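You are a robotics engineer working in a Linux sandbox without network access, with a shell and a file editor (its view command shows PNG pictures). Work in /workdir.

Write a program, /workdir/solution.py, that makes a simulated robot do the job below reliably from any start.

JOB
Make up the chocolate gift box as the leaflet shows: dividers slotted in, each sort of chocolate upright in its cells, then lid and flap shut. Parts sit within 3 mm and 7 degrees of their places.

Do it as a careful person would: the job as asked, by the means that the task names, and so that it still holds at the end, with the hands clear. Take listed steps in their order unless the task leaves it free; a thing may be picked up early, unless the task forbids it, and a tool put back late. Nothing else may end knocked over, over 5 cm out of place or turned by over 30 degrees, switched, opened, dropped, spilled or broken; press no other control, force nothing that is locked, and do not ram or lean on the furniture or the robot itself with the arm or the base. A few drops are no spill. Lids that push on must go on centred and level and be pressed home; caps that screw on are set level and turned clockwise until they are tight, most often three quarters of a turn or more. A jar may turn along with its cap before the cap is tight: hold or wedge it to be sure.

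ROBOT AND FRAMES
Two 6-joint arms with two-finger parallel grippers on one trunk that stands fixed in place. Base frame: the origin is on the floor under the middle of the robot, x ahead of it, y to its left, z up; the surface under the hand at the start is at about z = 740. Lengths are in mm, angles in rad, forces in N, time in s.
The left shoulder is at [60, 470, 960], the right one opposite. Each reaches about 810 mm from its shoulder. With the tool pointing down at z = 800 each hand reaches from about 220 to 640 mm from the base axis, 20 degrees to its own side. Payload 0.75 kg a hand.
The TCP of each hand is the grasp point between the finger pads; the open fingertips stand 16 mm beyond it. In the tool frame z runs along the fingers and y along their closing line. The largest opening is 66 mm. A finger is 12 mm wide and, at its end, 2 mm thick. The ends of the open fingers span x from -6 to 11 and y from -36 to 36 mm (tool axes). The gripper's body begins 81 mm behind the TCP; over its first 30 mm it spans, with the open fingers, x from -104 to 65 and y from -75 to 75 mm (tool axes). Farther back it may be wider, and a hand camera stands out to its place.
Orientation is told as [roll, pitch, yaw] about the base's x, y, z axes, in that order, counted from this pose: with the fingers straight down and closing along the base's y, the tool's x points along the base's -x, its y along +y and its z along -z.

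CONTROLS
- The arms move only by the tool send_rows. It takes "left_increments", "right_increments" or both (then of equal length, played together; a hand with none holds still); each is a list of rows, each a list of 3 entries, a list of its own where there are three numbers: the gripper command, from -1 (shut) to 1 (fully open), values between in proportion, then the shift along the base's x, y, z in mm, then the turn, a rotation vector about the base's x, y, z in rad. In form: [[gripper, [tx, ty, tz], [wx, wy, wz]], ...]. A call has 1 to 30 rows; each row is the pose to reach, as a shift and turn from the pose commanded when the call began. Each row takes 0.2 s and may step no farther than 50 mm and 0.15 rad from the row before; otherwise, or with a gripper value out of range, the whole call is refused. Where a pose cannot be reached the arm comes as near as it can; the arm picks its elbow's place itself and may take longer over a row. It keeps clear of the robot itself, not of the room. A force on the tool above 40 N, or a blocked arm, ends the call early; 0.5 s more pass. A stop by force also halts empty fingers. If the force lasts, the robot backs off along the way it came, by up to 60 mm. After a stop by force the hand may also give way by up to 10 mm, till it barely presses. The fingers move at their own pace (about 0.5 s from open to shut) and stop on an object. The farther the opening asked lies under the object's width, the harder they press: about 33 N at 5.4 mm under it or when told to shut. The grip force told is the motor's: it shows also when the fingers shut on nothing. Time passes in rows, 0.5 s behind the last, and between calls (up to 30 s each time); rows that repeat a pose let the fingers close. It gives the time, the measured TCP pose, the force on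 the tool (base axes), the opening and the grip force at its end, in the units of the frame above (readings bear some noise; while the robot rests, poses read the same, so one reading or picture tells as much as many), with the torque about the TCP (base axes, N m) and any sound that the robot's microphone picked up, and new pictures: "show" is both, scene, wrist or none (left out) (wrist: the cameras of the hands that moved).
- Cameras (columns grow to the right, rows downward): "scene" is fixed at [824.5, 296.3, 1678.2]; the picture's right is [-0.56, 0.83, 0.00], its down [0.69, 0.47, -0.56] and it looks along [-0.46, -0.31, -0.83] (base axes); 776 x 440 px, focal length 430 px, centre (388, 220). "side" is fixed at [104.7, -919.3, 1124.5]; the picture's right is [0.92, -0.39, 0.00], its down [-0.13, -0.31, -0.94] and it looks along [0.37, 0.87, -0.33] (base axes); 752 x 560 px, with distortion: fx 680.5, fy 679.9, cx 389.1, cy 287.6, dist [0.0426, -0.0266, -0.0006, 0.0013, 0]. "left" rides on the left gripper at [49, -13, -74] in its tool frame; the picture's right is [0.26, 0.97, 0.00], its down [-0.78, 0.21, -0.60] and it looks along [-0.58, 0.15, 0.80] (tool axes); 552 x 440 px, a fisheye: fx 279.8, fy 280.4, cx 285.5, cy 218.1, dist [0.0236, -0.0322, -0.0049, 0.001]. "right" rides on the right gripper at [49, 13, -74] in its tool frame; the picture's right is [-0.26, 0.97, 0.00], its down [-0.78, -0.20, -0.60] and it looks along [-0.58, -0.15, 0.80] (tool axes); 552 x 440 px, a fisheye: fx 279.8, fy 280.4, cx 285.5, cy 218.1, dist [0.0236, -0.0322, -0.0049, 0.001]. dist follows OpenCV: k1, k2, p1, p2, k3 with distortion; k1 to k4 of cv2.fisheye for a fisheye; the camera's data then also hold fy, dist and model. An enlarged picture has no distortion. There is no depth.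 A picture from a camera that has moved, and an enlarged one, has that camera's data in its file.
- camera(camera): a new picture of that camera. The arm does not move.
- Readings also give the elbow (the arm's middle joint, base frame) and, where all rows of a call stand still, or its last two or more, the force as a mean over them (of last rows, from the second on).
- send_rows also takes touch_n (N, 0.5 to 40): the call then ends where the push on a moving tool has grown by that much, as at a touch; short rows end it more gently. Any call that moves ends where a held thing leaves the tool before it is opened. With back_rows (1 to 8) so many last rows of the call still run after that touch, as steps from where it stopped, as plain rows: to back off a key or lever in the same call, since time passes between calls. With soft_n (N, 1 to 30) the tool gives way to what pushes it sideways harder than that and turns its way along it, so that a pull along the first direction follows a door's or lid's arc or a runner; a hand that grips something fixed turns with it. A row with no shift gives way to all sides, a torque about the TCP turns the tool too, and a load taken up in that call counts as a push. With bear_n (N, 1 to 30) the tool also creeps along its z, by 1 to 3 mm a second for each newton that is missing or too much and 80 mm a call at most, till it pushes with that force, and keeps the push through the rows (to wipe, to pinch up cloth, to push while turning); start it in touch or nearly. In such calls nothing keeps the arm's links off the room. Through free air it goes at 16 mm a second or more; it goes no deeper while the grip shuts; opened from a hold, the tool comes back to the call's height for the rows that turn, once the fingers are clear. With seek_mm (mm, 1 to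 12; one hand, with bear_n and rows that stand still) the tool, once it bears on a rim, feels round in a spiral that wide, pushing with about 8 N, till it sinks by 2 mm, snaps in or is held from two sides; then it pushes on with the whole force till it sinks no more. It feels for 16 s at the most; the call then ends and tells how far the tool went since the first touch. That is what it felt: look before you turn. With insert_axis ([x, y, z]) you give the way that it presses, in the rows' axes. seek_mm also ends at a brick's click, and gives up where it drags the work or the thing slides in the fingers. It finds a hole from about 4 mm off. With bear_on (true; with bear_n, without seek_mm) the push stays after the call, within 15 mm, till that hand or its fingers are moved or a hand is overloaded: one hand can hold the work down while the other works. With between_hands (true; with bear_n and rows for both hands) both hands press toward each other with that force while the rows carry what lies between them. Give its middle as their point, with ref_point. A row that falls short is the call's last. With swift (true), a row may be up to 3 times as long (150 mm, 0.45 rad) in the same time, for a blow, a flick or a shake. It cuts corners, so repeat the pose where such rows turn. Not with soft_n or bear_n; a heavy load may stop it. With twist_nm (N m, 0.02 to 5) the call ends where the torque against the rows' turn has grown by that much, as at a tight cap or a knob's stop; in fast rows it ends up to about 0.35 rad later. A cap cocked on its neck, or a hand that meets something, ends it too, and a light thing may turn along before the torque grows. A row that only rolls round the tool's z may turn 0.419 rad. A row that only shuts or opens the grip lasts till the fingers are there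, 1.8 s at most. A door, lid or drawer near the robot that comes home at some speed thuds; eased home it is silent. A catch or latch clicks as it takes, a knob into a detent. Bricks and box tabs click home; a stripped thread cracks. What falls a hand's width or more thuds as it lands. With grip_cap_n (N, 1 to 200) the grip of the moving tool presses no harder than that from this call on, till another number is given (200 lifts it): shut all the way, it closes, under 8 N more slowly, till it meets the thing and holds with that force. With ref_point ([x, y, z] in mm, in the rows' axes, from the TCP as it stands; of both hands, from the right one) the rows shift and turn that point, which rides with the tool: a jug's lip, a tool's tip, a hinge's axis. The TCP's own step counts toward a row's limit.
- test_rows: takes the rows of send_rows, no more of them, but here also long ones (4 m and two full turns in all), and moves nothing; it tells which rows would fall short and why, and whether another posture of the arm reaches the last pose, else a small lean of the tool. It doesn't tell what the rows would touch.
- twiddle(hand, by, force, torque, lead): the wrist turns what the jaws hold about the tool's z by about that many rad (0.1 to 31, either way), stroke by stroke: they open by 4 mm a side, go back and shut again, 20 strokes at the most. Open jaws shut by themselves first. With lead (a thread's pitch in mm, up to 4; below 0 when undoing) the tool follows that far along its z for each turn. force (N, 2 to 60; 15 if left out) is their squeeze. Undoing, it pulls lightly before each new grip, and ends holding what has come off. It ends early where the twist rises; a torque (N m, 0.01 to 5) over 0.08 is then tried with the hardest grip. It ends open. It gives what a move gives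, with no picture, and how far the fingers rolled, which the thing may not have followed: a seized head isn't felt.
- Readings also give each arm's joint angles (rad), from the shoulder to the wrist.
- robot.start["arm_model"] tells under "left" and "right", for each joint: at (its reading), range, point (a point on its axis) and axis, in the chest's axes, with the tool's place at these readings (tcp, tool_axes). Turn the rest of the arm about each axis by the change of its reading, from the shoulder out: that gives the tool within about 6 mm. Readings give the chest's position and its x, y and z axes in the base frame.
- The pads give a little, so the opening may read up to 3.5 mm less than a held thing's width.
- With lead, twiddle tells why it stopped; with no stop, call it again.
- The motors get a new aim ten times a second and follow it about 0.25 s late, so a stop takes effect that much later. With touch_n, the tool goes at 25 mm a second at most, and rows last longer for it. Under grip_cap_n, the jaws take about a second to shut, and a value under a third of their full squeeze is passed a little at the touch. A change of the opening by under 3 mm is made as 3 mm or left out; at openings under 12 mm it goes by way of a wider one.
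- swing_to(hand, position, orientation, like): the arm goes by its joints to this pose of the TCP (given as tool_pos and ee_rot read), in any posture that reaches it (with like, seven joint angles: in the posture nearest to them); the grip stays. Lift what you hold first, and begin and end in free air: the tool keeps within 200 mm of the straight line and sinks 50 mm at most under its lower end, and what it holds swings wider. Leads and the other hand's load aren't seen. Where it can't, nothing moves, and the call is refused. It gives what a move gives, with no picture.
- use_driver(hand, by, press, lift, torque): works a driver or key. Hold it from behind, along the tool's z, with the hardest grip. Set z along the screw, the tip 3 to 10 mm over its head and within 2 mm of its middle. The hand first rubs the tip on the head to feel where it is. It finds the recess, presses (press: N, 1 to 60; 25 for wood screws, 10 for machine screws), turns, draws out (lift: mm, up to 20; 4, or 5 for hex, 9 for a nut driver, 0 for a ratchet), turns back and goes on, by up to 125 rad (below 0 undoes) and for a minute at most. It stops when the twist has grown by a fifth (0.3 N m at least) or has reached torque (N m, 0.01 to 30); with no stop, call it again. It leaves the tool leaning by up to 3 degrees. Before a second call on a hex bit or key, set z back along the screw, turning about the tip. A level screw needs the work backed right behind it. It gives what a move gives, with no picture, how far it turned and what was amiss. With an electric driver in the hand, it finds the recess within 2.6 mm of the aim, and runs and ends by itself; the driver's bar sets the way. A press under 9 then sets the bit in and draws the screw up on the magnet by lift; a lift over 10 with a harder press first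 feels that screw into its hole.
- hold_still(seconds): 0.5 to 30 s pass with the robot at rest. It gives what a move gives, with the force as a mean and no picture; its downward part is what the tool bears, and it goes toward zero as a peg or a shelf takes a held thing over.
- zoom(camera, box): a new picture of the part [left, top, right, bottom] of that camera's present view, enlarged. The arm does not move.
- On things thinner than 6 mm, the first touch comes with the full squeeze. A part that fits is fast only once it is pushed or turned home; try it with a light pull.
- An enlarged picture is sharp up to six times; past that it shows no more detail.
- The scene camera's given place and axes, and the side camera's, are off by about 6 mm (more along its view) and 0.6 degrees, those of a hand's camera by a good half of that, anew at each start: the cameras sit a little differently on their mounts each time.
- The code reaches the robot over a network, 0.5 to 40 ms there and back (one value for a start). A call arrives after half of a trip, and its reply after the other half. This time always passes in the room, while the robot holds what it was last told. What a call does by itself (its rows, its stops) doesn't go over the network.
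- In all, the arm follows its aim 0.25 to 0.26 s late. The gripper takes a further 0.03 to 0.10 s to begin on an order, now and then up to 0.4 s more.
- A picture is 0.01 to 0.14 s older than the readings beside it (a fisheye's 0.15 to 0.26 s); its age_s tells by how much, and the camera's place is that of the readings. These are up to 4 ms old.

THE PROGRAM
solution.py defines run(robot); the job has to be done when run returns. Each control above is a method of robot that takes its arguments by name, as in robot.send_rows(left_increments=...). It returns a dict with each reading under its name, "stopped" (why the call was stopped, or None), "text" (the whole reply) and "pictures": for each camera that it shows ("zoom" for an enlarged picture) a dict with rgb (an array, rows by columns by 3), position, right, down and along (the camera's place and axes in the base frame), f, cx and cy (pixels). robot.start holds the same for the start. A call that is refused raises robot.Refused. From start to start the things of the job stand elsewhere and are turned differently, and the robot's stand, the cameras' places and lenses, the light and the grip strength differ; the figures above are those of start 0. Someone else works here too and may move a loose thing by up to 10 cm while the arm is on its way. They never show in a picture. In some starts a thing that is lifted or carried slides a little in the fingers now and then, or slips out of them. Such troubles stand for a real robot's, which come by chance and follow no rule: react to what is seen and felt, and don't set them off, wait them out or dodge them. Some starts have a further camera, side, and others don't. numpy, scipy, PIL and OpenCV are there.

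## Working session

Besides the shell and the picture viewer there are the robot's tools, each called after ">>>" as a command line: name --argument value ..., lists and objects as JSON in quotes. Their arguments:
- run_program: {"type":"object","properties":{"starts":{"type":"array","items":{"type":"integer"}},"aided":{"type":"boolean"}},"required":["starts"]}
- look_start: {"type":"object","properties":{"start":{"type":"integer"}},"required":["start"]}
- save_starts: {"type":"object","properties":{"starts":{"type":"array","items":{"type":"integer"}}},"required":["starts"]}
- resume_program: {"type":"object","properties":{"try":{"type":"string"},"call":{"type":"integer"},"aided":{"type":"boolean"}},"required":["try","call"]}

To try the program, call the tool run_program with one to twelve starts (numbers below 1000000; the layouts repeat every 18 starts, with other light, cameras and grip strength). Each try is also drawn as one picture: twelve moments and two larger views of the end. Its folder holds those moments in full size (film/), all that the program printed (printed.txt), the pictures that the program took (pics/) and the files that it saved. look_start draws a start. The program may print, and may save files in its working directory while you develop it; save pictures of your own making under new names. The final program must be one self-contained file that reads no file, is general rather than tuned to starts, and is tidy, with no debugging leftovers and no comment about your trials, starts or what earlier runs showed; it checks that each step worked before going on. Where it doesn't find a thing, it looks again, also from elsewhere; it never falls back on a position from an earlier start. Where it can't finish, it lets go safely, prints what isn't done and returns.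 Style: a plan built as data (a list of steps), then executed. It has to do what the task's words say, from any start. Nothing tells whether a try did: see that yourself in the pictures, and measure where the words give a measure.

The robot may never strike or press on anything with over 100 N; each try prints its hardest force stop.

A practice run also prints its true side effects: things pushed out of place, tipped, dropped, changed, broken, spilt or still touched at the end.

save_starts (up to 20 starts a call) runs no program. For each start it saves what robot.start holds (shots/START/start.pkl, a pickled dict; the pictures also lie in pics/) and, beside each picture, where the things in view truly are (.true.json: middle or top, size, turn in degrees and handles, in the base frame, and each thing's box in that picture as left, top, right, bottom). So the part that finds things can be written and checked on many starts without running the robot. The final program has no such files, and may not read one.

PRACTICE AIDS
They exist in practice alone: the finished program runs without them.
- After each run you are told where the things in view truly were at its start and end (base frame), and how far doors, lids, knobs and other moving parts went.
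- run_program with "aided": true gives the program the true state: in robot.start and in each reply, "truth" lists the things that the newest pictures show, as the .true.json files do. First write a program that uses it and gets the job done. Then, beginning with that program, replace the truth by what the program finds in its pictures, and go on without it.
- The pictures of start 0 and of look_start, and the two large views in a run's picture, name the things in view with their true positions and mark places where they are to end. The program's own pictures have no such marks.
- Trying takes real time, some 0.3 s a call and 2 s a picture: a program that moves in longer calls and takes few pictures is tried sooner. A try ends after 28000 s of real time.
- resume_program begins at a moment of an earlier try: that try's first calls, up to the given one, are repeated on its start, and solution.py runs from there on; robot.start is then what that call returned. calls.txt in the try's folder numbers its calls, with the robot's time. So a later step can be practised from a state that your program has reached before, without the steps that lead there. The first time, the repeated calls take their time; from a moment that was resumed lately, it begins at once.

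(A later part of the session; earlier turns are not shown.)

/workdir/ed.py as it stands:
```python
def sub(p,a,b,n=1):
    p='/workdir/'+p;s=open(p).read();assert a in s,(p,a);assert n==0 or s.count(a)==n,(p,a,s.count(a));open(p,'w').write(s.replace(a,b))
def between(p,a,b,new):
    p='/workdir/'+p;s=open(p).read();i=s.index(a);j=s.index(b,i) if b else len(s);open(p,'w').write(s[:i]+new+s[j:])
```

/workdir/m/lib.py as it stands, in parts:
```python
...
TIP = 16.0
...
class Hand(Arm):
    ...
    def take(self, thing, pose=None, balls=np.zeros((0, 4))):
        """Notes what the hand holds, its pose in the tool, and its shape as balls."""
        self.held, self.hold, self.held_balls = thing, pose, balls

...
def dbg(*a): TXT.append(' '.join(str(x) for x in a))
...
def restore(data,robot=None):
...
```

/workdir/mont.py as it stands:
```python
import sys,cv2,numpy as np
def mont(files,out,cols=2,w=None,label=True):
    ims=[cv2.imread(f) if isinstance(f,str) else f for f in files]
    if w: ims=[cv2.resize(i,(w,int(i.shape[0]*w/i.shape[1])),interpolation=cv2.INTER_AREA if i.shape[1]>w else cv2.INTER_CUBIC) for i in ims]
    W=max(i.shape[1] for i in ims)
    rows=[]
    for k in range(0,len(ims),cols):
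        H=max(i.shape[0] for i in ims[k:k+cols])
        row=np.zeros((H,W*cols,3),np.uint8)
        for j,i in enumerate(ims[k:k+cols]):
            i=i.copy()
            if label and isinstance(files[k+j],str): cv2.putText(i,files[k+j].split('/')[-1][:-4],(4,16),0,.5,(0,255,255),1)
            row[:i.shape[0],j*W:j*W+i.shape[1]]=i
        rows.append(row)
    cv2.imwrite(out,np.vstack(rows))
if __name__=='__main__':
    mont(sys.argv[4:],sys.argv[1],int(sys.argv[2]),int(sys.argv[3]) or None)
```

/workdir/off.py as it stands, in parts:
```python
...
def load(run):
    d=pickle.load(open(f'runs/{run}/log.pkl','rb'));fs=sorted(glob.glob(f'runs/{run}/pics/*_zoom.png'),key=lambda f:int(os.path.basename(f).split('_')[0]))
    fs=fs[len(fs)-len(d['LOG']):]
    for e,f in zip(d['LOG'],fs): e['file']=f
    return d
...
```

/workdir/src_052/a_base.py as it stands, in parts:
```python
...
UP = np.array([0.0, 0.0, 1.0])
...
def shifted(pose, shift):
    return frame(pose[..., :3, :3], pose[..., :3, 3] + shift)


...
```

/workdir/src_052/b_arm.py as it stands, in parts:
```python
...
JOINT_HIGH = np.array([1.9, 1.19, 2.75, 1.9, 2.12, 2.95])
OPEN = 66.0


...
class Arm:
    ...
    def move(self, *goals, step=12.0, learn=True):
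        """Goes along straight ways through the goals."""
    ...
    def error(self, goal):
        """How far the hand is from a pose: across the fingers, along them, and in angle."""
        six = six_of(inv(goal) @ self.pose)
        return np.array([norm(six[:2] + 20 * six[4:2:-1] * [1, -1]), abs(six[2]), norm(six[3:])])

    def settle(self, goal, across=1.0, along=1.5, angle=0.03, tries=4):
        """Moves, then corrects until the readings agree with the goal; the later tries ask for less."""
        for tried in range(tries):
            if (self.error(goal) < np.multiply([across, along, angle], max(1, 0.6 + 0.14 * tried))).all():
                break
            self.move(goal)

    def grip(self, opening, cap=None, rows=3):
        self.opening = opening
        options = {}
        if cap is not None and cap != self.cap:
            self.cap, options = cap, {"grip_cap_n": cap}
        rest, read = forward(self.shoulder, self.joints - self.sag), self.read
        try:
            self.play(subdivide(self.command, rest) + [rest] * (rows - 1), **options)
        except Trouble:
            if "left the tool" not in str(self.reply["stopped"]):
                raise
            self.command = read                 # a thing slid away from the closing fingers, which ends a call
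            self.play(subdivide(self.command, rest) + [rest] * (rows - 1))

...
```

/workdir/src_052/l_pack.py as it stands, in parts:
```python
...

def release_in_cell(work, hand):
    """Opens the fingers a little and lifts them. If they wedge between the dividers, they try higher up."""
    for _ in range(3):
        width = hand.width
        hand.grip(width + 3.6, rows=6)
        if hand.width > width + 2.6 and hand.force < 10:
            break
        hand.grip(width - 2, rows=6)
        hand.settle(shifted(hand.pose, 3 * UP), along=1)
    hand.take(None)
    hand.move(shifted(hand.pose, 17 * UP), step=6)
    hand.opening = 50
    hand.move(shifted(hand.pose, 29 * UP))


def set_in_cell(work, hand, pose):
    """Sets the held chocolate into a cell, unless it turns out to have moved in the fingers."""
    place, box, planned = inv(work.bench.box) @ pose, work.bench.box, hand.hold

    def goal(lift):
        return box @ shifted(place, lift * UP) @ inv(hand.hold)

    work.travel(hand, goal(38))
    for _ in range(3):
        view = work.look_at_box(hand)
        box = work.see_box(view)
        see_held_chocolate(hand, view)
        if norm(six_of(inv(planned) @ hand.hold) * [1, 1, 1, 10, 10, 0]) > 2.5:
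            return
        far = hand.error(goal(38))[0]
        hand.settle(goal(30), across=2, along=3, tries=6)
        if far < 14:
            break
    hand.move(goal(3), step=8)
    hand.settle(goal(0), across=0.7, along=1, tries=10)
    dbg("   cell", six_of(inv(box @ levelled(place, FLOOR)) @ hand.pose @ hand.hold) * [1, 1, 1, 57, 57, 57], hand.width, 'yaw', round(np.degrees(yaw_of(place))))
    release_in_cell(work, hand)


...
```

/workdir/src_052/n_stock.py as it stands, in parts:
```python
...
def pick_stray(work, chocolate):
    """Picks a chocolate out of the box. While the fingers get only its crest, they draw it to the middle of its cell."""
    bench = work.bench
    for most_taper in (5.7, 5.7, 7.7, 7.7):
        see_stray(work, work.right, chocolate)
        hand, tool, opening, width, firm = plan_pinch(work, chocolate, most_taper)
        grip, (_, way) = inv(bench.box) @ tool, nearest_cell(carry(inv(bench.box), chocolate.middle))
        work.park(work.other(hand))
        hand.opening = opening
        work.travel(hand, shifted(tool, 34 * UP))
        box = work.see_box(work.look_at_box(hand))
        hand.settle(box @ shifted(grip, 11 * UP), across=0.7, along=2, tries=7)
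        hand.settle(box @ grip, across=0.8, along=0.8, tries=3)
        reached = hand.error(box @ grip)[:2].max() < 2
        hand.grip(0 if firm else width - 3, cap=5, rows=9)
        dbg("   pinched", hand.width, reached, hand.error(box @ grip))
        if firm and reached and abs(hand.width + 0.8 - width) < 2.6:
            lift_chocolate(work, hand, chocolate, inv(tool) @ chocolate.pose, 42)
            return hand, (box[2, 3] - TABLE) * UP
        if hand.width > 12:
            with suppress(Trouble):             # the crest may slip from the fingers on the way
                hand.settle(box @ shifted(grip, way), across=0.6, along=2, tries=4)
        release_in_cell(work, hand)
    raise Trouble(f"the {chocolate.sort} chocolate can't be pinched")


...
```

```bash
cd /workdir && python3 - <<'E'
import re
for s in (327,318,322,324,321,317):
    L=open(f'runs/053_start{s}/dbg.txt').read().split('\n')
    out=[]
    for j,l in enumerate(L):
        if l.startswith('DRAW'):
            row=[l.split(' call')[0][5:]]
            for m in L[j+1:]:
                m=m.strip()
                if m.startswith('settle'): row.append(m.split(' call')[0][7:].replace('right','R').replace('left','L'))
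                if m.startswith('grip'): row.append('g'+m.split()[3]+'/'+m.split()[4])
                if m.startswith(('RESULT','DRAW','==')): row.append(m[:1]);break
            print(s,re.sub(' +',' ',' '.join(row)))
E
python3 - <<'E'
L=open('/workdir/runs/053_start317/dbg.txt').read().split('\n')
k=[i for i,l in enumerate(L) if l.startswith('DRAW')]
for a,b in zip(k,k[1:]+[len(L)]):
    seg=L[a:b]
    if not any(l.startswith('RESULT') for l in seg): print('\n'.join(l.strip()[:170].split(' band')[0] for l in seg[:30]));print()
E
```

```text
327 0 [-4.4 3.6 0. ] L 1 [0.3 0.6 7.9] L 5 [0.4 1.7 1.8] g26.0/5.2 L 6 [0.4 0.1 3.3] g30.2/0.0 R
327 1 [-1.8 3.4 0. ] L 5 [0.7 0.1 4.3] L 2 [0.9 0.3 3.8] g24.1/6.1 L 1 [0.2 0.5 3. ] g28.1/0.1 R
327 5 [-2.7 4. 0. ] R 4 [0.9 0.1 5.4] R 5 [1.8 1.6 4.3] g26.2/3.7 R 3 [0.4 0.5 3.9] g30.2/0.0 R
327 2 [-1. -3.7 0. ] L 3 [0.3 0.5 6.6] L 5 [0.8 0. 5. ] g26.2/3.6 L 5 [0.6 1.2 7.4] g30.2/0.0 R
327 3 [3. 3.8 0. ] L 5 [1. 0.2 5.2] L 5 [1.5 1.7 4.8] g23.9/5.1 L 8 [1.5 0.4 1.9] g27.9/0.0 R
327 3 [-2.3 -0.2 0. ] L 6 [0.9 0.3 7.4] L 2 [1. 0.7 4.9] g24.4/7.0 L 5 [0.3 0.6 2.5] g28.3/0.1 R
327 6 [1.7 3.4 0. ] R 2 [0.7 1.6 1.8] R 5 [1.6 1.9 5.6] g26.0/6.3 R 2 [0.5 0.8 3.6] g30.0/0.1 R
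327 6 [2. 3.2 0. ] R 4 [0.7 0.6 1.2] R 5 [1.8 2.2 9.8] g26.0/6.5 R 2 [0.3 0.3 3.1] g29.4/0.1 R
327 11 [-3.3 3.6 0. ] R 2 [0.8 0.7 3.7] R 5 [1.2 2. 3.6] g25.0/6.6 R 1 [ 1.8 2.1 10. ] R 3 [1. 0.4 4.2] g26.5/4.3 R 0 [ 0.5 2.6 10.5] R 1 [0.6 0.5 3.9] g30.4/0.1 D
327 4 [ 4.1 -1.6 0. ] L 3 [0.4 0.9 7.6] L 4 [0.5 0.6 2.6] g26.0/6.4 L 2 [0.5 0.1 0.8] g29.2/0.0 R
327 7 [0.9 3.6 0. ] R 3 [0.6 0.2 2.6] R 5 [ 2.6 1.3 11.2] g26.5/3.7 R 4 [0.5 0.9 1.3] g30.2/0.0 R
318 1 [ 3.2 -2.3 0. ] L 3 [0.6 0.4 2.5] L 5 [2.1 1.5 6. ] g23.9/4.9 L 2 [0.1 0.1 5. ] g27.9/0.1 R
318 0 [-4.4 2.4 0. ] L 3 [0.5 0.4 4.7] L 5 [0.9 1.9 7.8] g25.2/6.0 L 8 [0.8 0.7 4.9] g28.6/0.1 R
318 0 [-3.9 3.4 0. ] L 2 [0.6 0.7 5.1] L 5 [1. 1.9 4.4] g26.3/4.5 L 8 [0.9 1.1 2.5] g30.2/0.1 R
318 0 [-2.6 1.1 0. ] L 1 [0.4 0. 5.8] L 2 [0.4 0.7 8.2] g26.3/4.1 L 3 [0.4 0.6 3.9] g30.2/0.0 R
318 2 [ 2. -2.5 0. ] L 3 [0.8 0.2 2.8] L 5 [0.7 1.5 2.6] g26.3/5.2 L 7 [0.5 0.8 1.4] g30.2/0.0 R
318 3 [-1.1 -2.1 0. ] L 2 [0.7 1.5 4.4] L 5 [ 2.1 2.4 10. ] g23.4/8.0 L 5 [0.7 0.7 1.6] g27.7/0.0 R
318 4 [-1.4 2.4 0. ] R 6 [1.1 0.5 7.4] R 5 [0.7 0.9 3.5] g26.3/6.5 R 3 [0.2 0.6 2.5] g30.2/0.0 R
318 4 [-1.3 2.3 0. ] R 5 [0.7 0.2 5. ] R 5 [1.7 0.8 5.8] g26.3/3.9 R 1 [0.6 0.6 2.3] g30.2/0.1 R
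318 5 [-3.6 1.8 0. ] R 1 [0.6 1.1 2.9] R 4 [0.8 0.2 7.4] g25.9/7.5 R 2 [0.4 0.5 5.8] g30.1/0.1 R
318 7 [2.3 3.1 0. ] R 2 [0.7 1.6 5.1] R 5 [1.7 1.5 5.7] g26.5/3.2 R 6 [0.5 0.8 3.9] g30.4/0.1 R
318 9 [3.7 2.5 0. ] L 5 [0.7 0.4 4.4] L 5 [1.6 1.1 6.8] g26.3/5.2 L 8 [1.1 0.7 4.7] g30.2/0.1 R
318 8 [2.7 1.2 0. ] R 2 [0.7 0.9 1.7] R 5 [1.4 3.8 3.3] g23.8/5.8 R 8 [ 3.3 2.1 10.6] g27.7/0.1 R
322 1 [-2.4 -2. 0. ] L 2 [0.6 0.1 3.7] L 5 [1.6 0.7 5.4] g24.1/5.4 L 4 [0.6 0.3 8.6] g28.1/0.1 R
322 0 [-3.2 3.7 0. ] L 2 [0.7 1.1 6.8] L 5 [1. 1.9 6. ] g26.3/3.5 L 3 [0.6 0.9 3.1] g30.3/0.0 R
322 5 [-2.4 2.5 0. ] R
322 2 [-2.3 1.6 0. ] L 6 [0.6 0.1 2.8] L 3 [0.5 0. 3.4] g26.0/6.3 L 2 [0.2 0.3 1.9] g30.0/0.0 R
322 4 [ 2.4 -4.4 0. ] L 4 [0.4 0.7 3.8] L 5 [2.3 1.9 8.7] g28.3/3.2 L 8 [2.6 1.1 6.6] g27.9/0.1 R
322 4 [ 2.2 -4. 0. ] L 4 [0.8 0.7 3.5] L 5 [1.8 2.6 5.6] g26.3/5.4 L 2 [0.4 0.7 3.1] g30.2/0.1 R
322 6 [-3.7 1.1 0. ] L 5 [0.8 1.8 1.9] L 5 [2.2 2.7 7.5] g26.3/4.2 L 2 [0.3 0.8 6.1] g30.3/0.0 R
322 6 [4. 0.1 0. ] L 4 [0.6 0.5 0.9] L 2 [0.5 0.5 3. ] g26.3/5.3 L 2 [0.4 0.4 3.5] g30.2/0.1 R
322 11 [ 2.4 -2. 0. ] L 2 [0.4 0.1 4.2] L 5 [1.7 1.2 9.4] g26.1/4.8 L 4 [0.7 1.2 8.1] g30.0/0.0 R
322 7 [ 3. -2.3 0. ] L 2 [0.6 0.4 5.1] L 5 [ 2.8 1.7 11.3] g26.1/6.6 L 2 [0.6 0.5 8.4] g30.2/0.1 R
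322 3 [-1.1 -2.6 0. ] L 3 [0.6 0.5 6.8] L 2 [0.8 0.6 1.4] g24.2/5.4 L 1 [0.6 0.6 4.4] g28.2/0.2 R
324 2 [-1.5 -3.1 0. ] R 3 [0.4 0.2 2.7] R 5 [1.1 0.2 4.9] g26.5/3.7 R 5 [0.6 0.3 4.1] g30.4/0.0 R
324 1 [-2.8 1.7 0. ] R 2 [0.3 0.7 3. ] R 5 [0.9 1. 6.3] g23.9/5.0 R 5 [0.4 0.3 2.9] g28.0/0.1 R
324 3 [3. 4. 0.] R 5 [1. 0.3 4.6] R 5 [ 2.2 1.6 10.1] g24.4/3.5 R 4 [0.5 0.6 2.2] g28.4/0.0 R
324 8 [-3.1 -3.1 0. ] R 3 [0.4 1.3 2.4] R 5 [1.7 2.2 8.9] g23.9/4.7 R 8 [1.2 0.2 5.1] g28.0/0.1 R
324 0 [ 2. -2.5 0. ] L 2 [0.4 0.8 5.2] L 5 [2.3 2.6 8.3] g25.1/4.0 L 6 [0.6 0.8 0.3] g30.2/0.0 R
324 4 [-2.4 1. 0. ] R 2 [0.5 0.3 8.8] R 5 [0.7 1.1 3.2] g26.2/4.9 R 3 [0.6 0.6 3.2] g30.2/0.1 R
324 5 [2.9 3.2 0. ] R 6 [ 2.1 1.2 10.7] R 5 [1.7 1.1 5.2] g26.3/3.5 R 6 [0.5 0.5 1.3] g30.2/0.0 R
324 6 [ 3.2 -1.2 0. ] R 3 [0.6 0.2 4.7] R 5 [1. 1. 2.6] g26.5/3.6 R 7 [0.8 0.5 2. ] g30.2/0.0 R
321 1 [2.6 2.6 0. ] L 3 [0.4 0.6 2.1] L 3 [0.3 0.3 1.5] g24.1/6.2 L 2 [0.1 0.5 3.6] g28.2/0.1 R
321 2 [ 0.6 -2.4 0. ] L 2 [0.5 0.2 3.7] L 1 [0.5 0.3 2.7] g26.2/6.3 L 3 [0.3 1.1 4.8] g30.1/0.1 R
321 3 [1.3 4.8 0. ] L 1 [0.3 1.4 2.5] L 4 [0.6 0.5 6.1] g24.0/7.1 L 3 [0.4 1. 3.1] g27.9/0.0 R
321 8 [-3. 2.4 0. ] L 3 [0.3 0.1 3. ] L 5 [0.9 1.4 3. ] g23.8/6.8 L 3 [0.3 0.5 1.1] g27.9/0.1 R
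321 4 [-2.6 2.1 0. ] R 2 [0.7 0.2 2.8] R 5 [1. 1.1 1.2] g26.0/6.0 R 3 [0.5 0.1 3.2] g29.9/0.0 R
321 7 [-2.8 -3.4 0. ] L 3 [0.5 0.5 3. ] L 5 [2.1 2.2 8.4] g26.2/4.3 L 8 [2.6 0.1 5.2] g30.3/0.0 R
321 7 [-0.8 2.9 0. ] L 6 [1.2 0.1 5.9] L 3 [0.8 0.2 4.1] g26.4/3.3 L 7 [0.5 0.2 3.7] g30.3/0.1 R
321 0 [-4.2 3.3 0. ] L 3 [0.4 1.5 6.5] L 5 [0.9 2.1 3.6] g26.0/5.6 L 4 [0.7 0.8 6.2] g30.3/0.1 R
321 5 [ 1.1 -2.2 0. ] L 3 [0.1 0.1 8.7] L 5 [1.3 1.3 4.3] g26.2/6.6 L 6 [0.4 1. 3.2] g30.1/0.1 R
321 10 [ 2.7 -1.7 0. ] R 3 [0.7 0.1 4.8] R 5 [ 2.7 2.7 13.4] g23.6/7.6 R 8 [2.8 1. 3.9] g27.5/0.1 R
317 2 [-2.2 -1.7 0. ] L 4 [0.6 1. 4.1] L 5 [0.7 1.2 3.7] g26.1/4.9 L 6 [0.8 0.3 4.3] g30.0/0.0 R
317 4 [-2.2 1.7 0. ] R 3 [0.6 0.5 3.2] R 5 [0.9 1.3 5.4] g26.1/6.7 R 6 [0.3 0.5 7.7] g30.0/0.0 R
317 0 [ 0.2 -2.2 0. ] L 4 [0.4 1.2 3.7] L 5 [1.4 1.2 4.8] g26.1/7.0 L 5 [0.6 1. 0.6] g30.0/0.1 R
317 1 [ 0.2 -3.8 0. ] L 4 [0.4 0.2 1.8] L 2 [0.3 0.3 4.6] g24.3/5.8 L 3 [0.5 0.6 2.9] g28.2/0.2 R
317 3 [-1.3 -3.2 0. ] L 5 [0.2 0.3 8.1] L 5 [1.6 2.4 5.3] g24.0/5.3 L 7 [0.7 0.9 3. ] g27.3/0.1 R
317 3 [-3.7 -1.5 0. ] L 6 [ 7.3 3.6 14.2] R 1 [1.3 2.2 7.4] R 4 [0.7 0.2 3.7] g26.4/3.5 R 3 [1.9 2.1 5.9] R 1 [0.6 0.8 7.4] g30.3/0.1 D
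317 5 [3.3 1.6 0. ] R 1 [0.7 0. 6.1] R 4 [0.7 0.9 2.1] g26.1/6.0 R 4 [0.5 0.3 3.4] g30.0/0.0 R
317 6 [-2.9 0.3 0. ] L 6 [1.8 0.9 8.8] L 3 [0.9 0.3 3.4] g26.1/7.0 L 1 [0.1 0.2 1.5] g30.0/0.0 R
317 7 [1.7 2.2 0. ] R 2 [0.2 0.6 3. ] R 5 [2.3 1. 9.8] g26.1/6.5 R 1 [0.6 1.2 6.6] g30.0/0.1 R
DRAW 3 [-3.7 -1.5  0. ] call 722 pic 203
placed 3 star [-3.7 -1.2] 0.92 0.49 [('star', [407.0, 91.0, 756.0], 0)]
want [ -4.6  78.9 -77.4 -18.1  27.9   9. ] miss [ 13.  -12.2  10.5  10.6   5.   -5.7] sag [-11.9   8.2  18.8  -0.4  -4.7  -1.7]
want [-13.   12.2 -10.5 -10.6  -5.    5.7] miss [13.3 -3.8 -6.2  8.4  3.3 -4.5] sag [-1.3  5.9 15.7  6.3 -3.9 -3.9]
want [-13.3   3.8   6.2  -8.4  -3.3   4.5] miss [13.3 -3.  -7.8  6.4  5.   5.5] sag [ 9.4  4.1 11.8  9.6 -2.6 -1.2]
want [-13.3   3.    7.8  -6.4  -5.   -5.5] miss [13.  -4.1 -5.7  6.3  2.   5.1] sag [19.8  1.6  8.9 12.7 -2.1  1.4]
want [-13.    4.1   5.7  -6.3  -2.   -5.1] miss [11.2 -4.3 -4.9  8.3 -0.6  0.4] sag [28.8 -1.   6.5 19.3 -2.3  1.5]
want [-11.2   4.3   4.9  -8.3   0.6  -0.4] miss [10.1 -4.7 -4.1  8.3 -1.  -0.8] sag [36.9 -3.8  4.4 25.9 -2.5  1.5]
settle left 6 [ 7.3  3.6 14.2] call 730
want [-10.3  19.6   8.7  -8.4 -18.5   0.8] miss [  9.3 -17.9 -10.6   7.3  18.7   0.7] sag [ 44.3 -18.1  -4.1  29.5  12.4   1.5]
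want [ -9.3  17.9  10.6  -7.3 -18.7  -0.7] miss [  5.6 -19.1  -8.2   6.    3.7  -0. ] sag [ 47.7 -33.4 -10.6  32.5  13.4   1.5]
placed 0 foil [-0.9 -0.8] 0.99 1.2 [('foil', [300.0, 126.0, 757.0], 0)]
placed 1 star [-1.1  0.3] 0.81 0.6 [('star', [338.0, 112.0, 756.0], 0)]
placed 2 nut [ 0.8 -1.2] 0.86 0.96 [('nut ', [377.0, 94.0, 756.0], 0)]
placed 3 star [-3.6 -0.9] 0.82 0.57 [('star', [411.0, 81.0, 756.0], 0)]
placed 4 nut [-0.5 -0.4] 1.0 1.0 [('nut ', [286.0, 89.0, 756.0], 0)]
placed 5 foil [ 0.6 -0.1] 0.38 -1.18 []
placed 6 foil [-6.5 -3.6] 0.36 -1.22 []
placed 7 nut [-3.  -6.5] 0.33 -1.34 []
placed 8 star [-1.1  0.1] 0.57 -0.38 []
placed 9 nut [1.  0.4] 0.44 -1.61 []
placed 10 star [-1.7  0.1] 0.48 -0.46 []
placed 11 foil [-1.8  0.8] 0.41 -1.65 []
strays
see foil [ 587.6 -249.   753.7] [ 0. -0.  1.] 2.5236756706661936 2.4 ('right', np.float64(-15.0), 44, np.False_)
settle right 1 [1.3 2.2 7.4] call 777
settle right 4 [0.7 0.2 3.7] call 781
grip right 0.0 26.4 3.5 [ 584.9 -247.1  774.7] call 782
hold [-1.2 -0.1 -0.1] [-15. -15.] 1.0 1
hold [ 0.1 -0.1 -0.2] [-15.  -14.8] 0.94 1
```

```bash
cd /workdir && grep -n "settle(" src/*.py | cut -c1-150; sed -n 70,125p src/g_bench.py; sed -n 1,50p src/d_solids.py; grep -n "HEIGHT =" src/*.py
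```

```text
src/b_arm.py:151:    def settle(self, goal, across=1.0, along=1.5, angle=0.03, tries=4):
src/j_box.py:89:    hand.settle(shifted(box @ grip, 24 * UP), across=1.5, along=3, angle=0.03)
src/j_box.py:90:    hand.settle(box @ grip, across=1.5, along=1.5, angle=0.03, tries=3)
src/j_box.py:99:    hand.settle(shifted(bench.box @ grip, rise), across=2, along=1.5, angle=0.03, tries=3)
src/k_div.py:42:    hand.settle(shifted(pose @ grip, 16 * UP), across=1.5, along=3, tries=3)
src/k_div.py:44:        hand.settle(pose @ grip, angle=0.02)
src/k_div.py:148:            hand.settle(goal(hover), angle=0.012)
src/k_div.py:152:            hand.settle(goal(hover), angle=0.012)
src/k_div.py:154:            hand.settle(goal(hover), across=0.7, angle=0.012, tries=5)
src/l_pack.py:226:    hand.settle(work.backed_off(hand, tool, 20), across=2.5, along=4, tries=2)
src/l_pack.py:227:    hand.settle(tool, along=1)
src/l_pack.py:237:    hand.settle(shifted(tool, 0.5 * UP), across=3, along=1.2, angle=0.05, tries=3)
src/l_pack.py:255:        hand.settle(shifted(hand.pose, 3 * UP), along=1)
src/l_pack.py:277:        hand.settle(goal(30), across=2, along=3, tries=6)
src/l_pack.py:281:    hand.settle(goal(0), across=0.7, along=1, tries=10)
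src/l_pack.py:340:        hand.settle(box @ shifted(grip, offset + 9 * UP), across=0.8, along=2, tries=6)
src/l_pack.py:341:        hand.settle(box @ shifted(grip, offset), across=1, along=0.8, tries=5)
src/l_pack.py:344:            hand.settle(box @ shifted(grip, 1.5 * UP), across=0.6, along=1.2, tries=8)
src/m_lid.py:70:    hand.settle(box @ stroke[0], across=2, along=2)
src/n_stock.py:129:        hand.settle(box @ shifted(grip, 11 * UP), across=0.7, along=2, tries=7)
src/n_stock.py:130:        hand.settle(box @ grip, across=0.8, along=0.8, tries=3)
src/n_stock.py:139:                hand.settle(box @ shifted(grip, way), across=0.6, along=2, tries=4)
src/n_stock.py:184:    hand.settle(goal, across=4, along=2, angle=0.06, tries=2)
        """Blocks and cylinders: (pose, low and high corner, whether round)."""
        found = [(np.eye(4), PLINTH, False)]
        found += [(pose, np.array([[*-BOARD_HALF, -15], [*BOARD_HALF, 0]]), False) for pose in self.boards]
        found += [(pose, np.array([[-RADIUS, -RADIUS, 0], [RADIUS, RADIUS, HEIGHT[each.sort]]]), True)
                  for each, pose in self.placed_chocolates() if each not in without]
        dividers = [(each.kind, each.pose) for each in self.dividers if each not in without]
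        if self.box is None:
            found.append((np.eye(4), np.array([[200, -300, TABLE], [700, 450, TABLE + 195]]), False))
        elif "box" not in without:
            dividers += [(SLOTS[k][0], self.box @ SLOTS[k][1]) for k in self.seated]
            found += [(self.box, block, False) for block in BOX.blocks if "walls" not in without]
            if "lid" not in without:
                found += self.lid_blocks(self.lid)
        return found + [(pose, np.array([[-DIVIDER_HALF[kind], -SKIN, 0], [DIVIDER_HALF[kind], SKIN, DIVIDER_HIGH]]), False)
                        for kind, pose in dividers]


def count_near(places, point):
    return sum(norm((point - place)[:2]) < 22 for place in places)


def distances(obstacles, points, horizon):
    """The signed distance from each point to the nearest obstacle, up to the horizon."""
    nearest = np.full(len(points), horizon)
    for pose, block, is_round in obstacles:
        corners = carry(pose, block_corners(block))
        near = np.flatnonzero(((points > corners.min(0) - horizon) & (points < corners.max(0) + horizon)).all(1))
        local, half = abs(carry(inv(pose), points[near]) - block.mean(0)), np.ptp(block, axis=0) / 2
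        over = np.stack([norm(local[:, :2], axis=1), local[:, 2]], 1) - half[1:] if is_round else local - half
        nearest[near] = np.minimum(nearest[near], norm(np.maximum(over, 0), axis=1) + np.minimum(over.max(1), 0))
    return nearest


def clearance(obstacles, poses, balls, table=TABLE, foot=None):
    """For each tool pose, how far the balls stay from obstacles, table and leaflet."""
    centres = carry(poses, balls[:, :3])
    gaps = distances(obstacles, centres.reshape(-1, 3), max(70.0, 28 + balls[:, 3].max())).reshape(centres.shape[:2])
    foot = np.maximum(LEAFLET_FOOT, poses[:, :1, 3] + 35 if foot is None else foot)
    leaflet = 0.87 * (foot + 0.55 * (centres[..., 2] - TABLE) - centres[..., 0])
    return (np.minimum(np.minimum(gaps, leaflet), centres[..., 2] - table) - balls[:, 3]).min(1)


# ------------------------------------------------------------------ the box and its dividers

BLUE, PLAIN, GOLD = 1, 0, -1


@dataclass
class Solid:
    """Blocks (low and high corner), the tone of their faces along x, y and z, and points on edges."""
    blocks: np.ndarray
    tones: np.ndarray
    points: np.ndarray
    directions: np.ndarray

    def cast(self, pose, rays):
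        """Distance along each camera ray, and the tone that it meets."""
        eye, rays = inv(pose)[:3, 3], rays @ pose[:3, :3]
        crossings = (self.blocks - eye)[None] / np.where(abs(rays) < 1e-9, 1e-9, rays)[:, None, None]
        entries = crossings.min(2)
        near, far = entries.max(2), crossings.max(2).min(2)
        near = np.where((far >= near) & (near > 0), near, np.inf)
        rows, block = np.arange(len(rays)), near.argmin(1)
        tone = self.tones[block, entries[rows, block].argmax(1)]
        return near[rows, block], np.where(np.isfinite(near[rows, block]), tone, PLAIN)


def solid(blocks, tones, outlines, spacing=4.0):
    points, directions = [], []
    for outline in outlines:
        for a, b in zip(np.array(outline, float), np.array(outline[1:], float)):
            count = max(2, int(norm(b - a) / spacing))
            points += [a + (b - a) * (k + 1) / (count + 1) for k in range(count)]
            directions += [unit(b - a)] * count
    return Solid(np.array(blocks, float), np.array([np.broadcast_to(tone, 3) for tone in tones]),
                 np.array(points), np.array(directions))


def ring(x, y, wide, low, high):
    """The four blocks of a rectangular frame."""
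    return [[[-x, -y, low], [x, wide - y, high]], [[-x, y - wide, low], [x, y, high]],
            [[-x, -y, low], [wide - x, y, high]], [[x - wide, -y, low], [x, y, high]]]


def loop(x, y, z):
    return [[x, y, z], [x, -y, z], [-x, -y, z], [-x, y, z], [x, y, z]]


# The box's frame: origin on the table, x along its length, y toward the hinge.
HALF_X, HALF_Y, RIM, WALL, LINER_TOP, FLOOR, PITCH = 87.0, 66.65, 34.6, 3.0, 25.8, 3.8, 40.8
src/e_choc.py:5:HEIGHT = {"foil": 27.0, "star": 25.0, "nut": 24.0}
```

```bash
cd /workdir && ls runs | awk -F_ '{print $1}' | uniq -c | tail -22 | tr '\n' ' '; cat > osag.py <<'E'
exec(open('off.py').read())
rows={}
for r in sorted(glob.glob('runs/0[45]*/log.pkl')):
    try: d=pickle.load(open(r,'rb'))
    except Exception: continue
    for e in d['LOG'][::2]:
        try: w=restore(e['state'])
        except Exception: continue
        h=getattr(w,e['hand'])
        if 'draw_to_middle' in e['stack'] or 'draw' in e['stack']: continue
        k='box' if h.held=='box' else 'cell' if 'check_cell' in e['stack'] else 'free'
        rows.setdefault(k,[]).append(np.r_[h.sag,h.band]*1e3)
for k,v in rows.items():
    print(k,len(v));print(np.percentile(v,[0,0.2,2,50,98,99.8,100],axis=0))
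E
timeout 560 python3 osag.py
```

```text
      4 032       6 033       1 034       1 035       1 036       6 037       6 038       6 039       6 040       1 041       1 042       1 043       1 044       1 045       1 046       6 047      12 048       6 049       6 050       6 051      12 052       6 053 free 2102
[[-20.8  -7.4 -63.4 -15.1 -19.  -16.1   2.1   8.4   2.1   1.    1.    1. ]
 [ -7.2  -2.9 -32.1 -12.4 -11.7 -12.3   3.1   9.4   3.    1.    1.    1. ]
 [ -3.8   5.7  -9.3  -9.4  -7.2  -7.8   3.5  10.5   4.1   1.    1.    2.1]
 [  0.2  18.3   8.1  -1.   -0.1   0.1   5.   13.    6.    2.    2.    4. ]
 [  5.4  34.   19.2   6.   12.2   9.9   6.7  16.8   8.5   3.9   3.6   6.5]
 [  9.5  56.5  25.4  13.8  33.8  20.8   7.7  20.    9.4   4.5   6.    7.5]
 [ 31.7  65.7  28.4  20.9  67.4  28.9   7.9  20.   10.7   4.8   6.5   7.8]]
cell 58
[[-22.3  11.8  -9.6 -12.7  -8.5  -8.8   3.1  10.6   3.5   1.    1.    2.4]
 [-20.3  12.1  -8.7 -11.7  -8.1  -8.7   3.1  10.6   3.5   1.    1.    2.4]
 [ -4.7  14.5  -1.6  -4.2  -4.4  -7.    3.2  11.    4.    1.    1.    2.5]
 [ -0.4  24.6   8.9  -0.2   2.   -0.6   4.8  13.8   5.9   1.8   1.9   4.2]
 [  3.6  32.5  19.1   4.8  10.3   9.7   6.2  16.5   9.2   3.8   3.9   6.2]
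 [  3.7  33.3  23.3   5.3  11.6  10.1   6.4  16.9   9.3   3.8   5.    7.4]
 [  3.7  33.4  23.9   5.4  11.7  10.2   6.5  17.    9.3   3.8   5.1   7.5]]
```

```bash
cd /workdir && sed -n 75,135p src/j_box.py; sed -n 125,200p src/k_div.py; sed -n 55,120p src/m_lid.py; sed -n 1,40p src/e_choc.py
```

```text
    if present > 12:
        raise Trouble("the box can't be brought within reach of both arms")
    return None


def carry_box(work, hand, grip, path):
    bench = work.bench
    work.park(work.other(hand))
    hand.grip(26)
    work.travel(hand, shifted(bench.box @ grip, 42 * UP))
    planned = bench.box
    box = work.see_box(work.look_at_box(hand))
    if norm(six_of(inv(planned) @ box) / [1, 1, 2, 1, 1, 0.01]) > 20:
        return
    hand.settle(shifted(box @ grip, 24 * UP), across=1.5, along=3, angle=0.03)
    hand.settle(box @ grip, across=1.5, along=1.5, angle=0.03, tries=3)
    hand.grip(0, cap=14, rows=7)
    hand.take("box", inv(grip))
    if not 4 < hand.width < 10:
        work.let_go(hand, 26, 42)
        raise Trouble("the fingers missed the box's wall")
    rise = (box[2, 3] - TABLE) * UP
    hand.move(*shifted(path @ grip, rise), step=16, learn=False)
    bench.box = levelled(path[-1])
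    hand.settle(shifted(bench.box @ grip, rise), across=2, along=1.5, angle=0.03, tries=3)
    work.let_go(hand, 22, 42)
    work.see_box(work.look_at_box(hand))


def draw_box_near(work):
    for _ in range(5):
        for hand in work.hands:
            work.park(hand)
        plan = plan_carry(work)
        if plan is None:
            return
        carry_box(work, *plan)
    raise Trouble("the box doesn't come to stand where both arms reach it")

def insert_divider(work, hand, place):
    """Lowers a divider past the rim, into its slots and home. Where it is caught, it is aimed anew from above."""
    def goal(lift, lengthwise=0.0, sideways=0.0, twist=0.0):
        return boxes[1] @ place @ flat(lengthwise, sideways, lift, twist / DIVIDER_HALF[kind]) @ inv(hand.hold)

    kind, boxes, drift, pushes = hand.held.kind, [work.bench.box] * 2, np.zeros(3), 0
    boxes[0] = watch_box(work, work.other(hand), reserved=[goal(0), goal(52)])
    work.travel(hand, goal(52))
    for look in range(18):
        boxes = see_held_divider(work, hand, boxes, far=look == 0)
        miss, height = divider_miss(kind, boxes[1] @ place, hand.pose @ hand.hold)
        dbg("   miss", np.r_[miss, height], six_of(hand.hold @ frame(tool_turn(0)))*[1,1,1,57,57,57], hand.width)
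        hover, below = (35, 25.5) if height > 29 else (25.5, 14)
        if pushes and height < 0.9 + 0.5 * pushes:
            return work.let_go(hand, 12, 45)
        if pushes == 3:
            break
        if height < 19.5:
            pushes += 1
            lifts = np.linspace(height - 1, -2 * pushes, 12)
            hand.move(*(goal(lift, 0, 0.5 * np.sin(k * np.pi / 2)) for k, lift in enumerate(lifts)), learn=False)
        elif height > hover + 7:
            hand.settle(goal(hover), angle=0.012)
        elif height < hover - 2.5:
            drift += 0.5 * np.clip(miss, -2.5, 2.5)
            hand.move(goal(hover + 4))
            hand.settle(goal(hover), angle=0.012)
        else:
            hand.settle(goal(hover), across=0.7, angle=0.012, tries=5)
            hand.move(goal(below, *-drift), step=4, learn=False)
    raise Trouble("the divider doesn't go home in its slots")


def seat_divider(work, slot):
    hand = work.left
    if hand.held is None:
        pick_divider(work, hand, slot)
    insert_divider(work, hand, facing_place(work, hand, slot))
    work.bench.seated.append(slot)
        options.append((cost.min(), hand, strokes[cost.argmin()]))
    cost, hand, stroke = min(options, key=lambda option: option[0])
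    if not np.isfinite(cost):
        raise Trouble("no hand can get at the lid")
    dbg("   stroke", hand.name, round(cost, 1), stroke[0, :3, 2], stroke[0, :3, 0], stroke[0, :3, 3])
    return hand, stroke


def begin_stroke(work, hand, stroke):
    """Brings the shut fingertips to the stroke's start; returns the stroke as this arm has to aim for it."""
    work.park(work.other(hand))
    hand.opening = OPEN
    box = work.see_box(work.look_down(hand, work.bench.box[:3, 3] + 30 * UP, 120, 230, slant=0.3))
    hand.grip(0, cap=14)
    work.travel(hand, box @ stroke[0])
    hand.settle(box @ stroke[0], across=2, along=2)
    return box @ stroke


def shut_lid(work):
    """Pushes the lid over from behind; past the upright it sinks by its own weight."""
    bench = work.bench
    if len(bench.packed) < len(CELLS):
        inspect_box(work)
    for _ in range(3):
        if bench.lid == 0:
            return
        angles = np.linspace(bench.lid + 0.22, max(bench.lid - 1.4, 0.03), 16)
        strokes = np.vstack([stroke_poses(STROKE_TURNS, np.array([carry(lid_pose(angle), [x, -45, 5]) for angle in angles]))
                             for x in (-68, -35, 0, 35, 68)])
        hand, stroke = best_stroke(work, strokes, 2 * (1 + strokes[:, 0, 2, 2]), np.minimum(angles - 0.04, bench.lid))
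        stroke = begin_stroke(work, hand, stroke)
        hand.move(*stroke, step=7, learn=False)
        bench.lid = angles[-1]
        hand.move(work.backed_off(hand, shifted(hand.pose, 30 * UP), 20))
        see_lid(work, hand)
    if bench.lid > 0:
        raise Trouble("the lid doesn't stay down")


def shut_flap(work):
    """Folds the flap down the front wall and presses it until its catch takes."""
    bench = work.bench
    for press in (2, 5, 9):
        if bench.flap > 0:
            return
        tips = [carry(flap_pose(0, angle), [0, -23, 2.5 + 4.5 * max(np.sin(angle), 0)])
                for angle in np.linspace(-0.7, FLAP_SHUT, 12)]
        turns = np.array([about(2, aside) @ about(0, lean) @ about(1, cant) @ tool_turn(yaw) for aside, lean, cant, yaw in product(
            (0, -0.3, 0.3, -0.6, 0.6), (0.3, 0.45, 0.6, 0.75), (0, -0.3, 0.3, -0.6, 0.6), (-np.pi / 2, np.pi / 2))])
        strokes = np.vstack([stroke_poses(turns, np.add(tips, [x, 0, 0])) for x in (0, -25, 25, -45, 45)])
        costs = abs(strokes[:, 0, 0, 3]) / 12 + 3 * abs(strokes[:, 0, 1, 1]) + 2 * abs(strokes[:, 0, 2, 1])
        hand, stroke = best_stroke(work, strokes, costs, np.full(len(tips), np.pi / 2))
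        stroke = begin_stroke(work, hand, stroke)
        inward, hand.clicked = bench.box[:3, 1], False
        hand.move(*stroke, step=6, learn=False)
        if not hand.clicked:
            hand.move(shifted(stroke[-1], press * inward), step=2, learn=False)
        dbg("   flap", press, hand.clicked)
        hand.move(shifted(stroke[-1], -14 * inward + 5 * UP), shifted(stroke[-1], -30 * inward + 55 * UP))
        see_lid(work, hand)
        if bench.lid > 0:
            raise Trouble("the lid has come open")
    if bench.flap == 0:
        raise Trouble("the flap doesn't stay shut")


# ------------------------------------------------------------------ chocolates

HEIGHT = {"foil": 27.0, "star": 25.0, "nut": 24.0}
RADIUS, CUP_TOP = 13.5, 10.7
CIRCLE = np.stack([np.cos(np.arange(24) * np.pi / 12), np.sin(np.arange(24) * np.pi / 12)], 1)


def lathed(*profile):
    return np.array([[*(radius * way), z] for radius, z in profile for way in CIRCLE])


# Each sort as convex pieces from the bottom up: (colour, corners).
CUP = ("cocoa", lathed((13.25, 0), (14.8, CUP_TOP)))
SHOULDERS = {"foil": (11.05, 25.15), "star": (11.95, 24.65), "nut": (RADIUS, 21.65)}     # the rims of the top faces
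PIECES = {"foil": [CUP, ("red", lathed((RADIUS, CUP_TOP), (RADIUS, 19.9), SHOULDERS["foil"], (1, 26.9)))],
          "star": [CUP, ("cream", lathed((RADIUS, CUP_TOP), (RADIUS, 22.6), SHOULDERS["star"])),
                   ("star", lathed((4.5, 25.5)))],
          "nut": [CUP, ("cocoa", lathed((RADIUS, CUP_TOP), SHOULDERS["nut"], (3, 23.5))),
                  ("orange", lathed((3.9, 23.8), (2.9, 26), (1, 27)))]}
SOLES = {"foil": lathed((13, 0)), "star": lathed((10.5, 0)), "nut": lathed((10.5, 0))}
FACES = {"foil": [("red", lathed((3, 26.5), (8, 25.7)))],           # the colours of each sort's top
         "star": [("cream", lathed((10, 24.7))), ("star", lathed((1, 25.3), (2.5, 25.3)))],
         "nut": [("cocoa", lathed((8, 22.6))), ("orange", lathed((1, 26.8), (2, 26.4)))]}
POSTURES = ([np.eye(3), about(0, np.pi)]
            + [about(2, yaw) @ about(1, np.pi / 2) for yaw in np.radians(np.arange(0, 360, 22.5))])


@dataclass(eq=False)
class Chocolate:
    """The pose has its origin under the cup and z toward the top."""
    sort: str
    pose: np.ndarray

    @property
    def middle(self):
        return carry(self.pose, [0, 0, HEIGHT[self.sort] / 2])

    @property
```

```bash
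cd /workdir && grep -n "stalled" src/*.py | cut -c1-140; python3 - <<'E'
from ed import *
sub('src/b_arm.py','''OPEN = 66.0
''','''LEEWAY = np.array([6, 14, 12, 6, 10, 8]) * 1e-3     # how far friction alone may seem to change a joint's sag
OPEN = 66.0
''')
between('src/b_arm.py','    def settle(self','    def grip(self','''    def settle(self, goal, across=1.0, along=1.5, angle=0.03, tries=4, leeway=np.inf):
        """Moves, then corrects until the readings agree with the goal; the later tries ask for less.

        Where the hand may be held up, a small leeway keeps the corrections from building up a push.
        """
        bounds = self.sag - leeway, self.sag + leeway
        for tried in range(tries):
            if (self.error(goal) < np.multiply([across, along, angle], max(1, 0.6 + 0.14 * tried))).all():
                break
            self.move(goal)
            self.sag = np.clip(self.sag, *bounds)

''')
between('src/b_arm.py','    @property\n    def stalled',None,'''    def opens(self, opening):
        """Opens the fingers; tells whether they had room for it."""
        self.grip(opening, rows=6)
        return self.width > opening - 1 and self.force < 10

    @property
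    def stalled(self):
        """Whether the fingers press on something, inward or outward."""
        return not -3 < self.width - self.opening < 0.7 and self.force > 1.5
''')
between('src/l_pack.py','def release_in_cell','def set_in_cell','''def release_in_cell(work, hand):
    """Opens the fingers a little, lifts them out and opens them wide. If they wedge, they try from higher up."""
    hand.take(None)
    for _ in range(4):
        width, low = hand.width, hand.pose
        if hand.opens(width + 3.6):
            hand.move(shifted(hand.pose, 20 * UP), step=6)
            hand.settle(shifted(low, 20 * UP), across=8, along=5, tries=2)
            if hand.opens(45):
                break
            hand.move(low, step=6, learn=False)
        hand.grip(width - 2, rows=6)
        hand.settle(shifted(low, 3 * UP), along=1, leeway=LEEWAY)
    hand.opening = 50
    hand.move(shifted(hand.pose, 26 * UP))


def draw_pinched(hand, grip, way):
    """Moves a pinched chocolate by a way. The pads centre it on their closing line only, if they missed the grip."""
    astray, closing = ((hand.pose - grip) @ [0, 0, TIP, 1])[:3], grip[:3, 1]
    with suppress(Trouble):                     # it may slip from the fingers on the way
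        hand.settle(shifted(grip, astray - astray @ closing * closing + way), across=0.6, along=1.2, tries=6, leeway=LEEWAY)


''')
sub('src/l_pack.py','hand.settle(goal(0), across=0.7, along=1, tries=10)','hand.settle(goal(0), across=0.7, along=1, tries=10, leeway=LEEWAY)')
sub('src/l_pack.py','''        hand.settle(box @ shifted(grip, offset + 9 * UP), across=0.8, along=2, tries=6)
        hand.settle(box @ shifted(grip, offset), across=1, along=0.8, tries=5)
        hand.grip(0, cap=5, rows=9)
        if hand.width > 18:
            hand.settle(box @ shifted(grip, 1.5 * UP), across=0.6, along=1.2, tries=8)
''','''        grip = box @ shifted(grip, offset)
        hand.settle(shifted(grip, 9 * UP), across=0.8, along=2, tries=6)
        hand.settle(grip, across=1, along=0.8, tries=4, leeway=LEEWAY)
        hand.grip(0, cap=5, rows=9)
        if hand.width > 18:
            draw_pinched(hand, grip, 1.5 * UP - box[:3, :3] @ offset)
''')
sub('src/n_stock.py','hand.settle(box @ grip, across=0.8, along=0.8, tries=3)','hand.settle(box @ grip, across=0.8, along=0.8, tries=3, leeway=LEEWAY)')
sub('src/n_stock.py','''            with suppress(Trouble):             # the crest may slip from the fingers on the way
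                hand.settle(box @ shifted(grip, way), across=0.6, along=2, tries=4)
''','''            draw_pinched(hand, box @ grip, box[:3, :3] @ way)
''')
E
grep -n "release_in_cell" src/*.py | cut -c1-120; grep -n "def shifted" -A6 src/a_base.py
```

```text
src/b_arm.py:173:    def stalled(self):
src/n_stock.py:195:        if hand.held is None and hand.stalled:
src/l_pack.py:247:def release_in_cell(work, hand):
src/l_pack.py:292:    release_in_cell(work, hand)
src/l_pack.py:355:        release_in_cell(work, hand)
src/n_stock.py:139:        release_in_cell(work, hand)
src/n_stock.py:195:            release_in_cell(work, hand)
56:def shifted(pose, shift):
57-    return frame(pose[..., :3, :3], pose[..., :3, 3] + shift)
58-
59-
60-def carry(pose, points):
61-    """Points moved by a pose, or by each of a stack of poses."""
62-    origin = pose[:3, 3] if pose.ndim == 2 else pose[:, None, :3, 3]
```

```bash
cd /workdir && python3 - <<'E'
from ed import *
between('src/b_arm.py','    def opens(self','    @property\n    def stalled','')
between('src/l_pack.py','def release_in_cell','def draw_pinched','''def release_in_cell(work, hand):
    """Opens the fingers a little, lifts them out and opens them wide. If they wedge, they try from higher up."""
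    hand.take(None)
    for _ in range(4):
        width, low = hand.width, hand.pose
        hand.grip(width + 3.6, rows=6)
        if hand.width > width + 2.6 and hand.force < 10:
            hand.move(shifted(hand.pose, 21 * UP), step=6)
            hand.settle(shifted(low, 21 * UP), across=8, along=6, angle=0.1, tries=2)
            hand.grip(50, rows=4)
            if hand.width > 44:
                break
            hand.move(low, step=6, learn=False)
        hand.grip(width - 2, rows=6)
        hand.settle(shifted(low, 3 * UP), along=1, leeway=LEEWAY)
    hand.move(shifted(hand.pose, 25 * UP))


''')
E
sed -i 's/release_in_cell(work, hand)/release_in_cell(hand)/' src/l_pack.py src/n_stock.py; grep -n "release_in_cell" src/*.py e*.py | cut -c1-100; tail -22 src/b_arm.py; echo "NPACK=9" > r.py; ./mk.sh dev.py e22.py r.py; python3 -m py_compile solution.py
```

```text
src/l_pack.py:247:def release_in_cell(hand):
src/l_pack.py:293:    release_in_cell(hand)
src/l_pack.py:356:        release_in_cell(hand)
src/n_stock.py:139:        release_in_cell(hand)
src/n_stock.py:195:            release_in_cell(hand)
                break
            self.move(goal)
            self.sag = np.clip(self.sag, *bounds)

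    def grip(self, opening, cap=None, rows=3):
        self.opening = opening
        options = {}
        if cap is not None and cap != self.cap:
            self.cap, options = cap, {"grip_cap_n": cap}
        rest, read = forward(self.shoulder, self.joints - self.sag), self.read
        try:
            self.play(subdivide(self.command, rest) + [rest] * (rows - 1), **options)
        except Trouble:
            if "left the tool" not in str(self.reply["stopped"]):
                raise
            self.command = read                 # a thing slid away from the closing fingers, which ends a call
            self.play(subdivide(self.command, rest) + [rest] * (rows - 1))

    @property
    def stalled(self):
        """Whether the fingers press on something, inward or outward."""
        return not -3 < self.width - self.opening < 0.7 and self.force > 1.5
```

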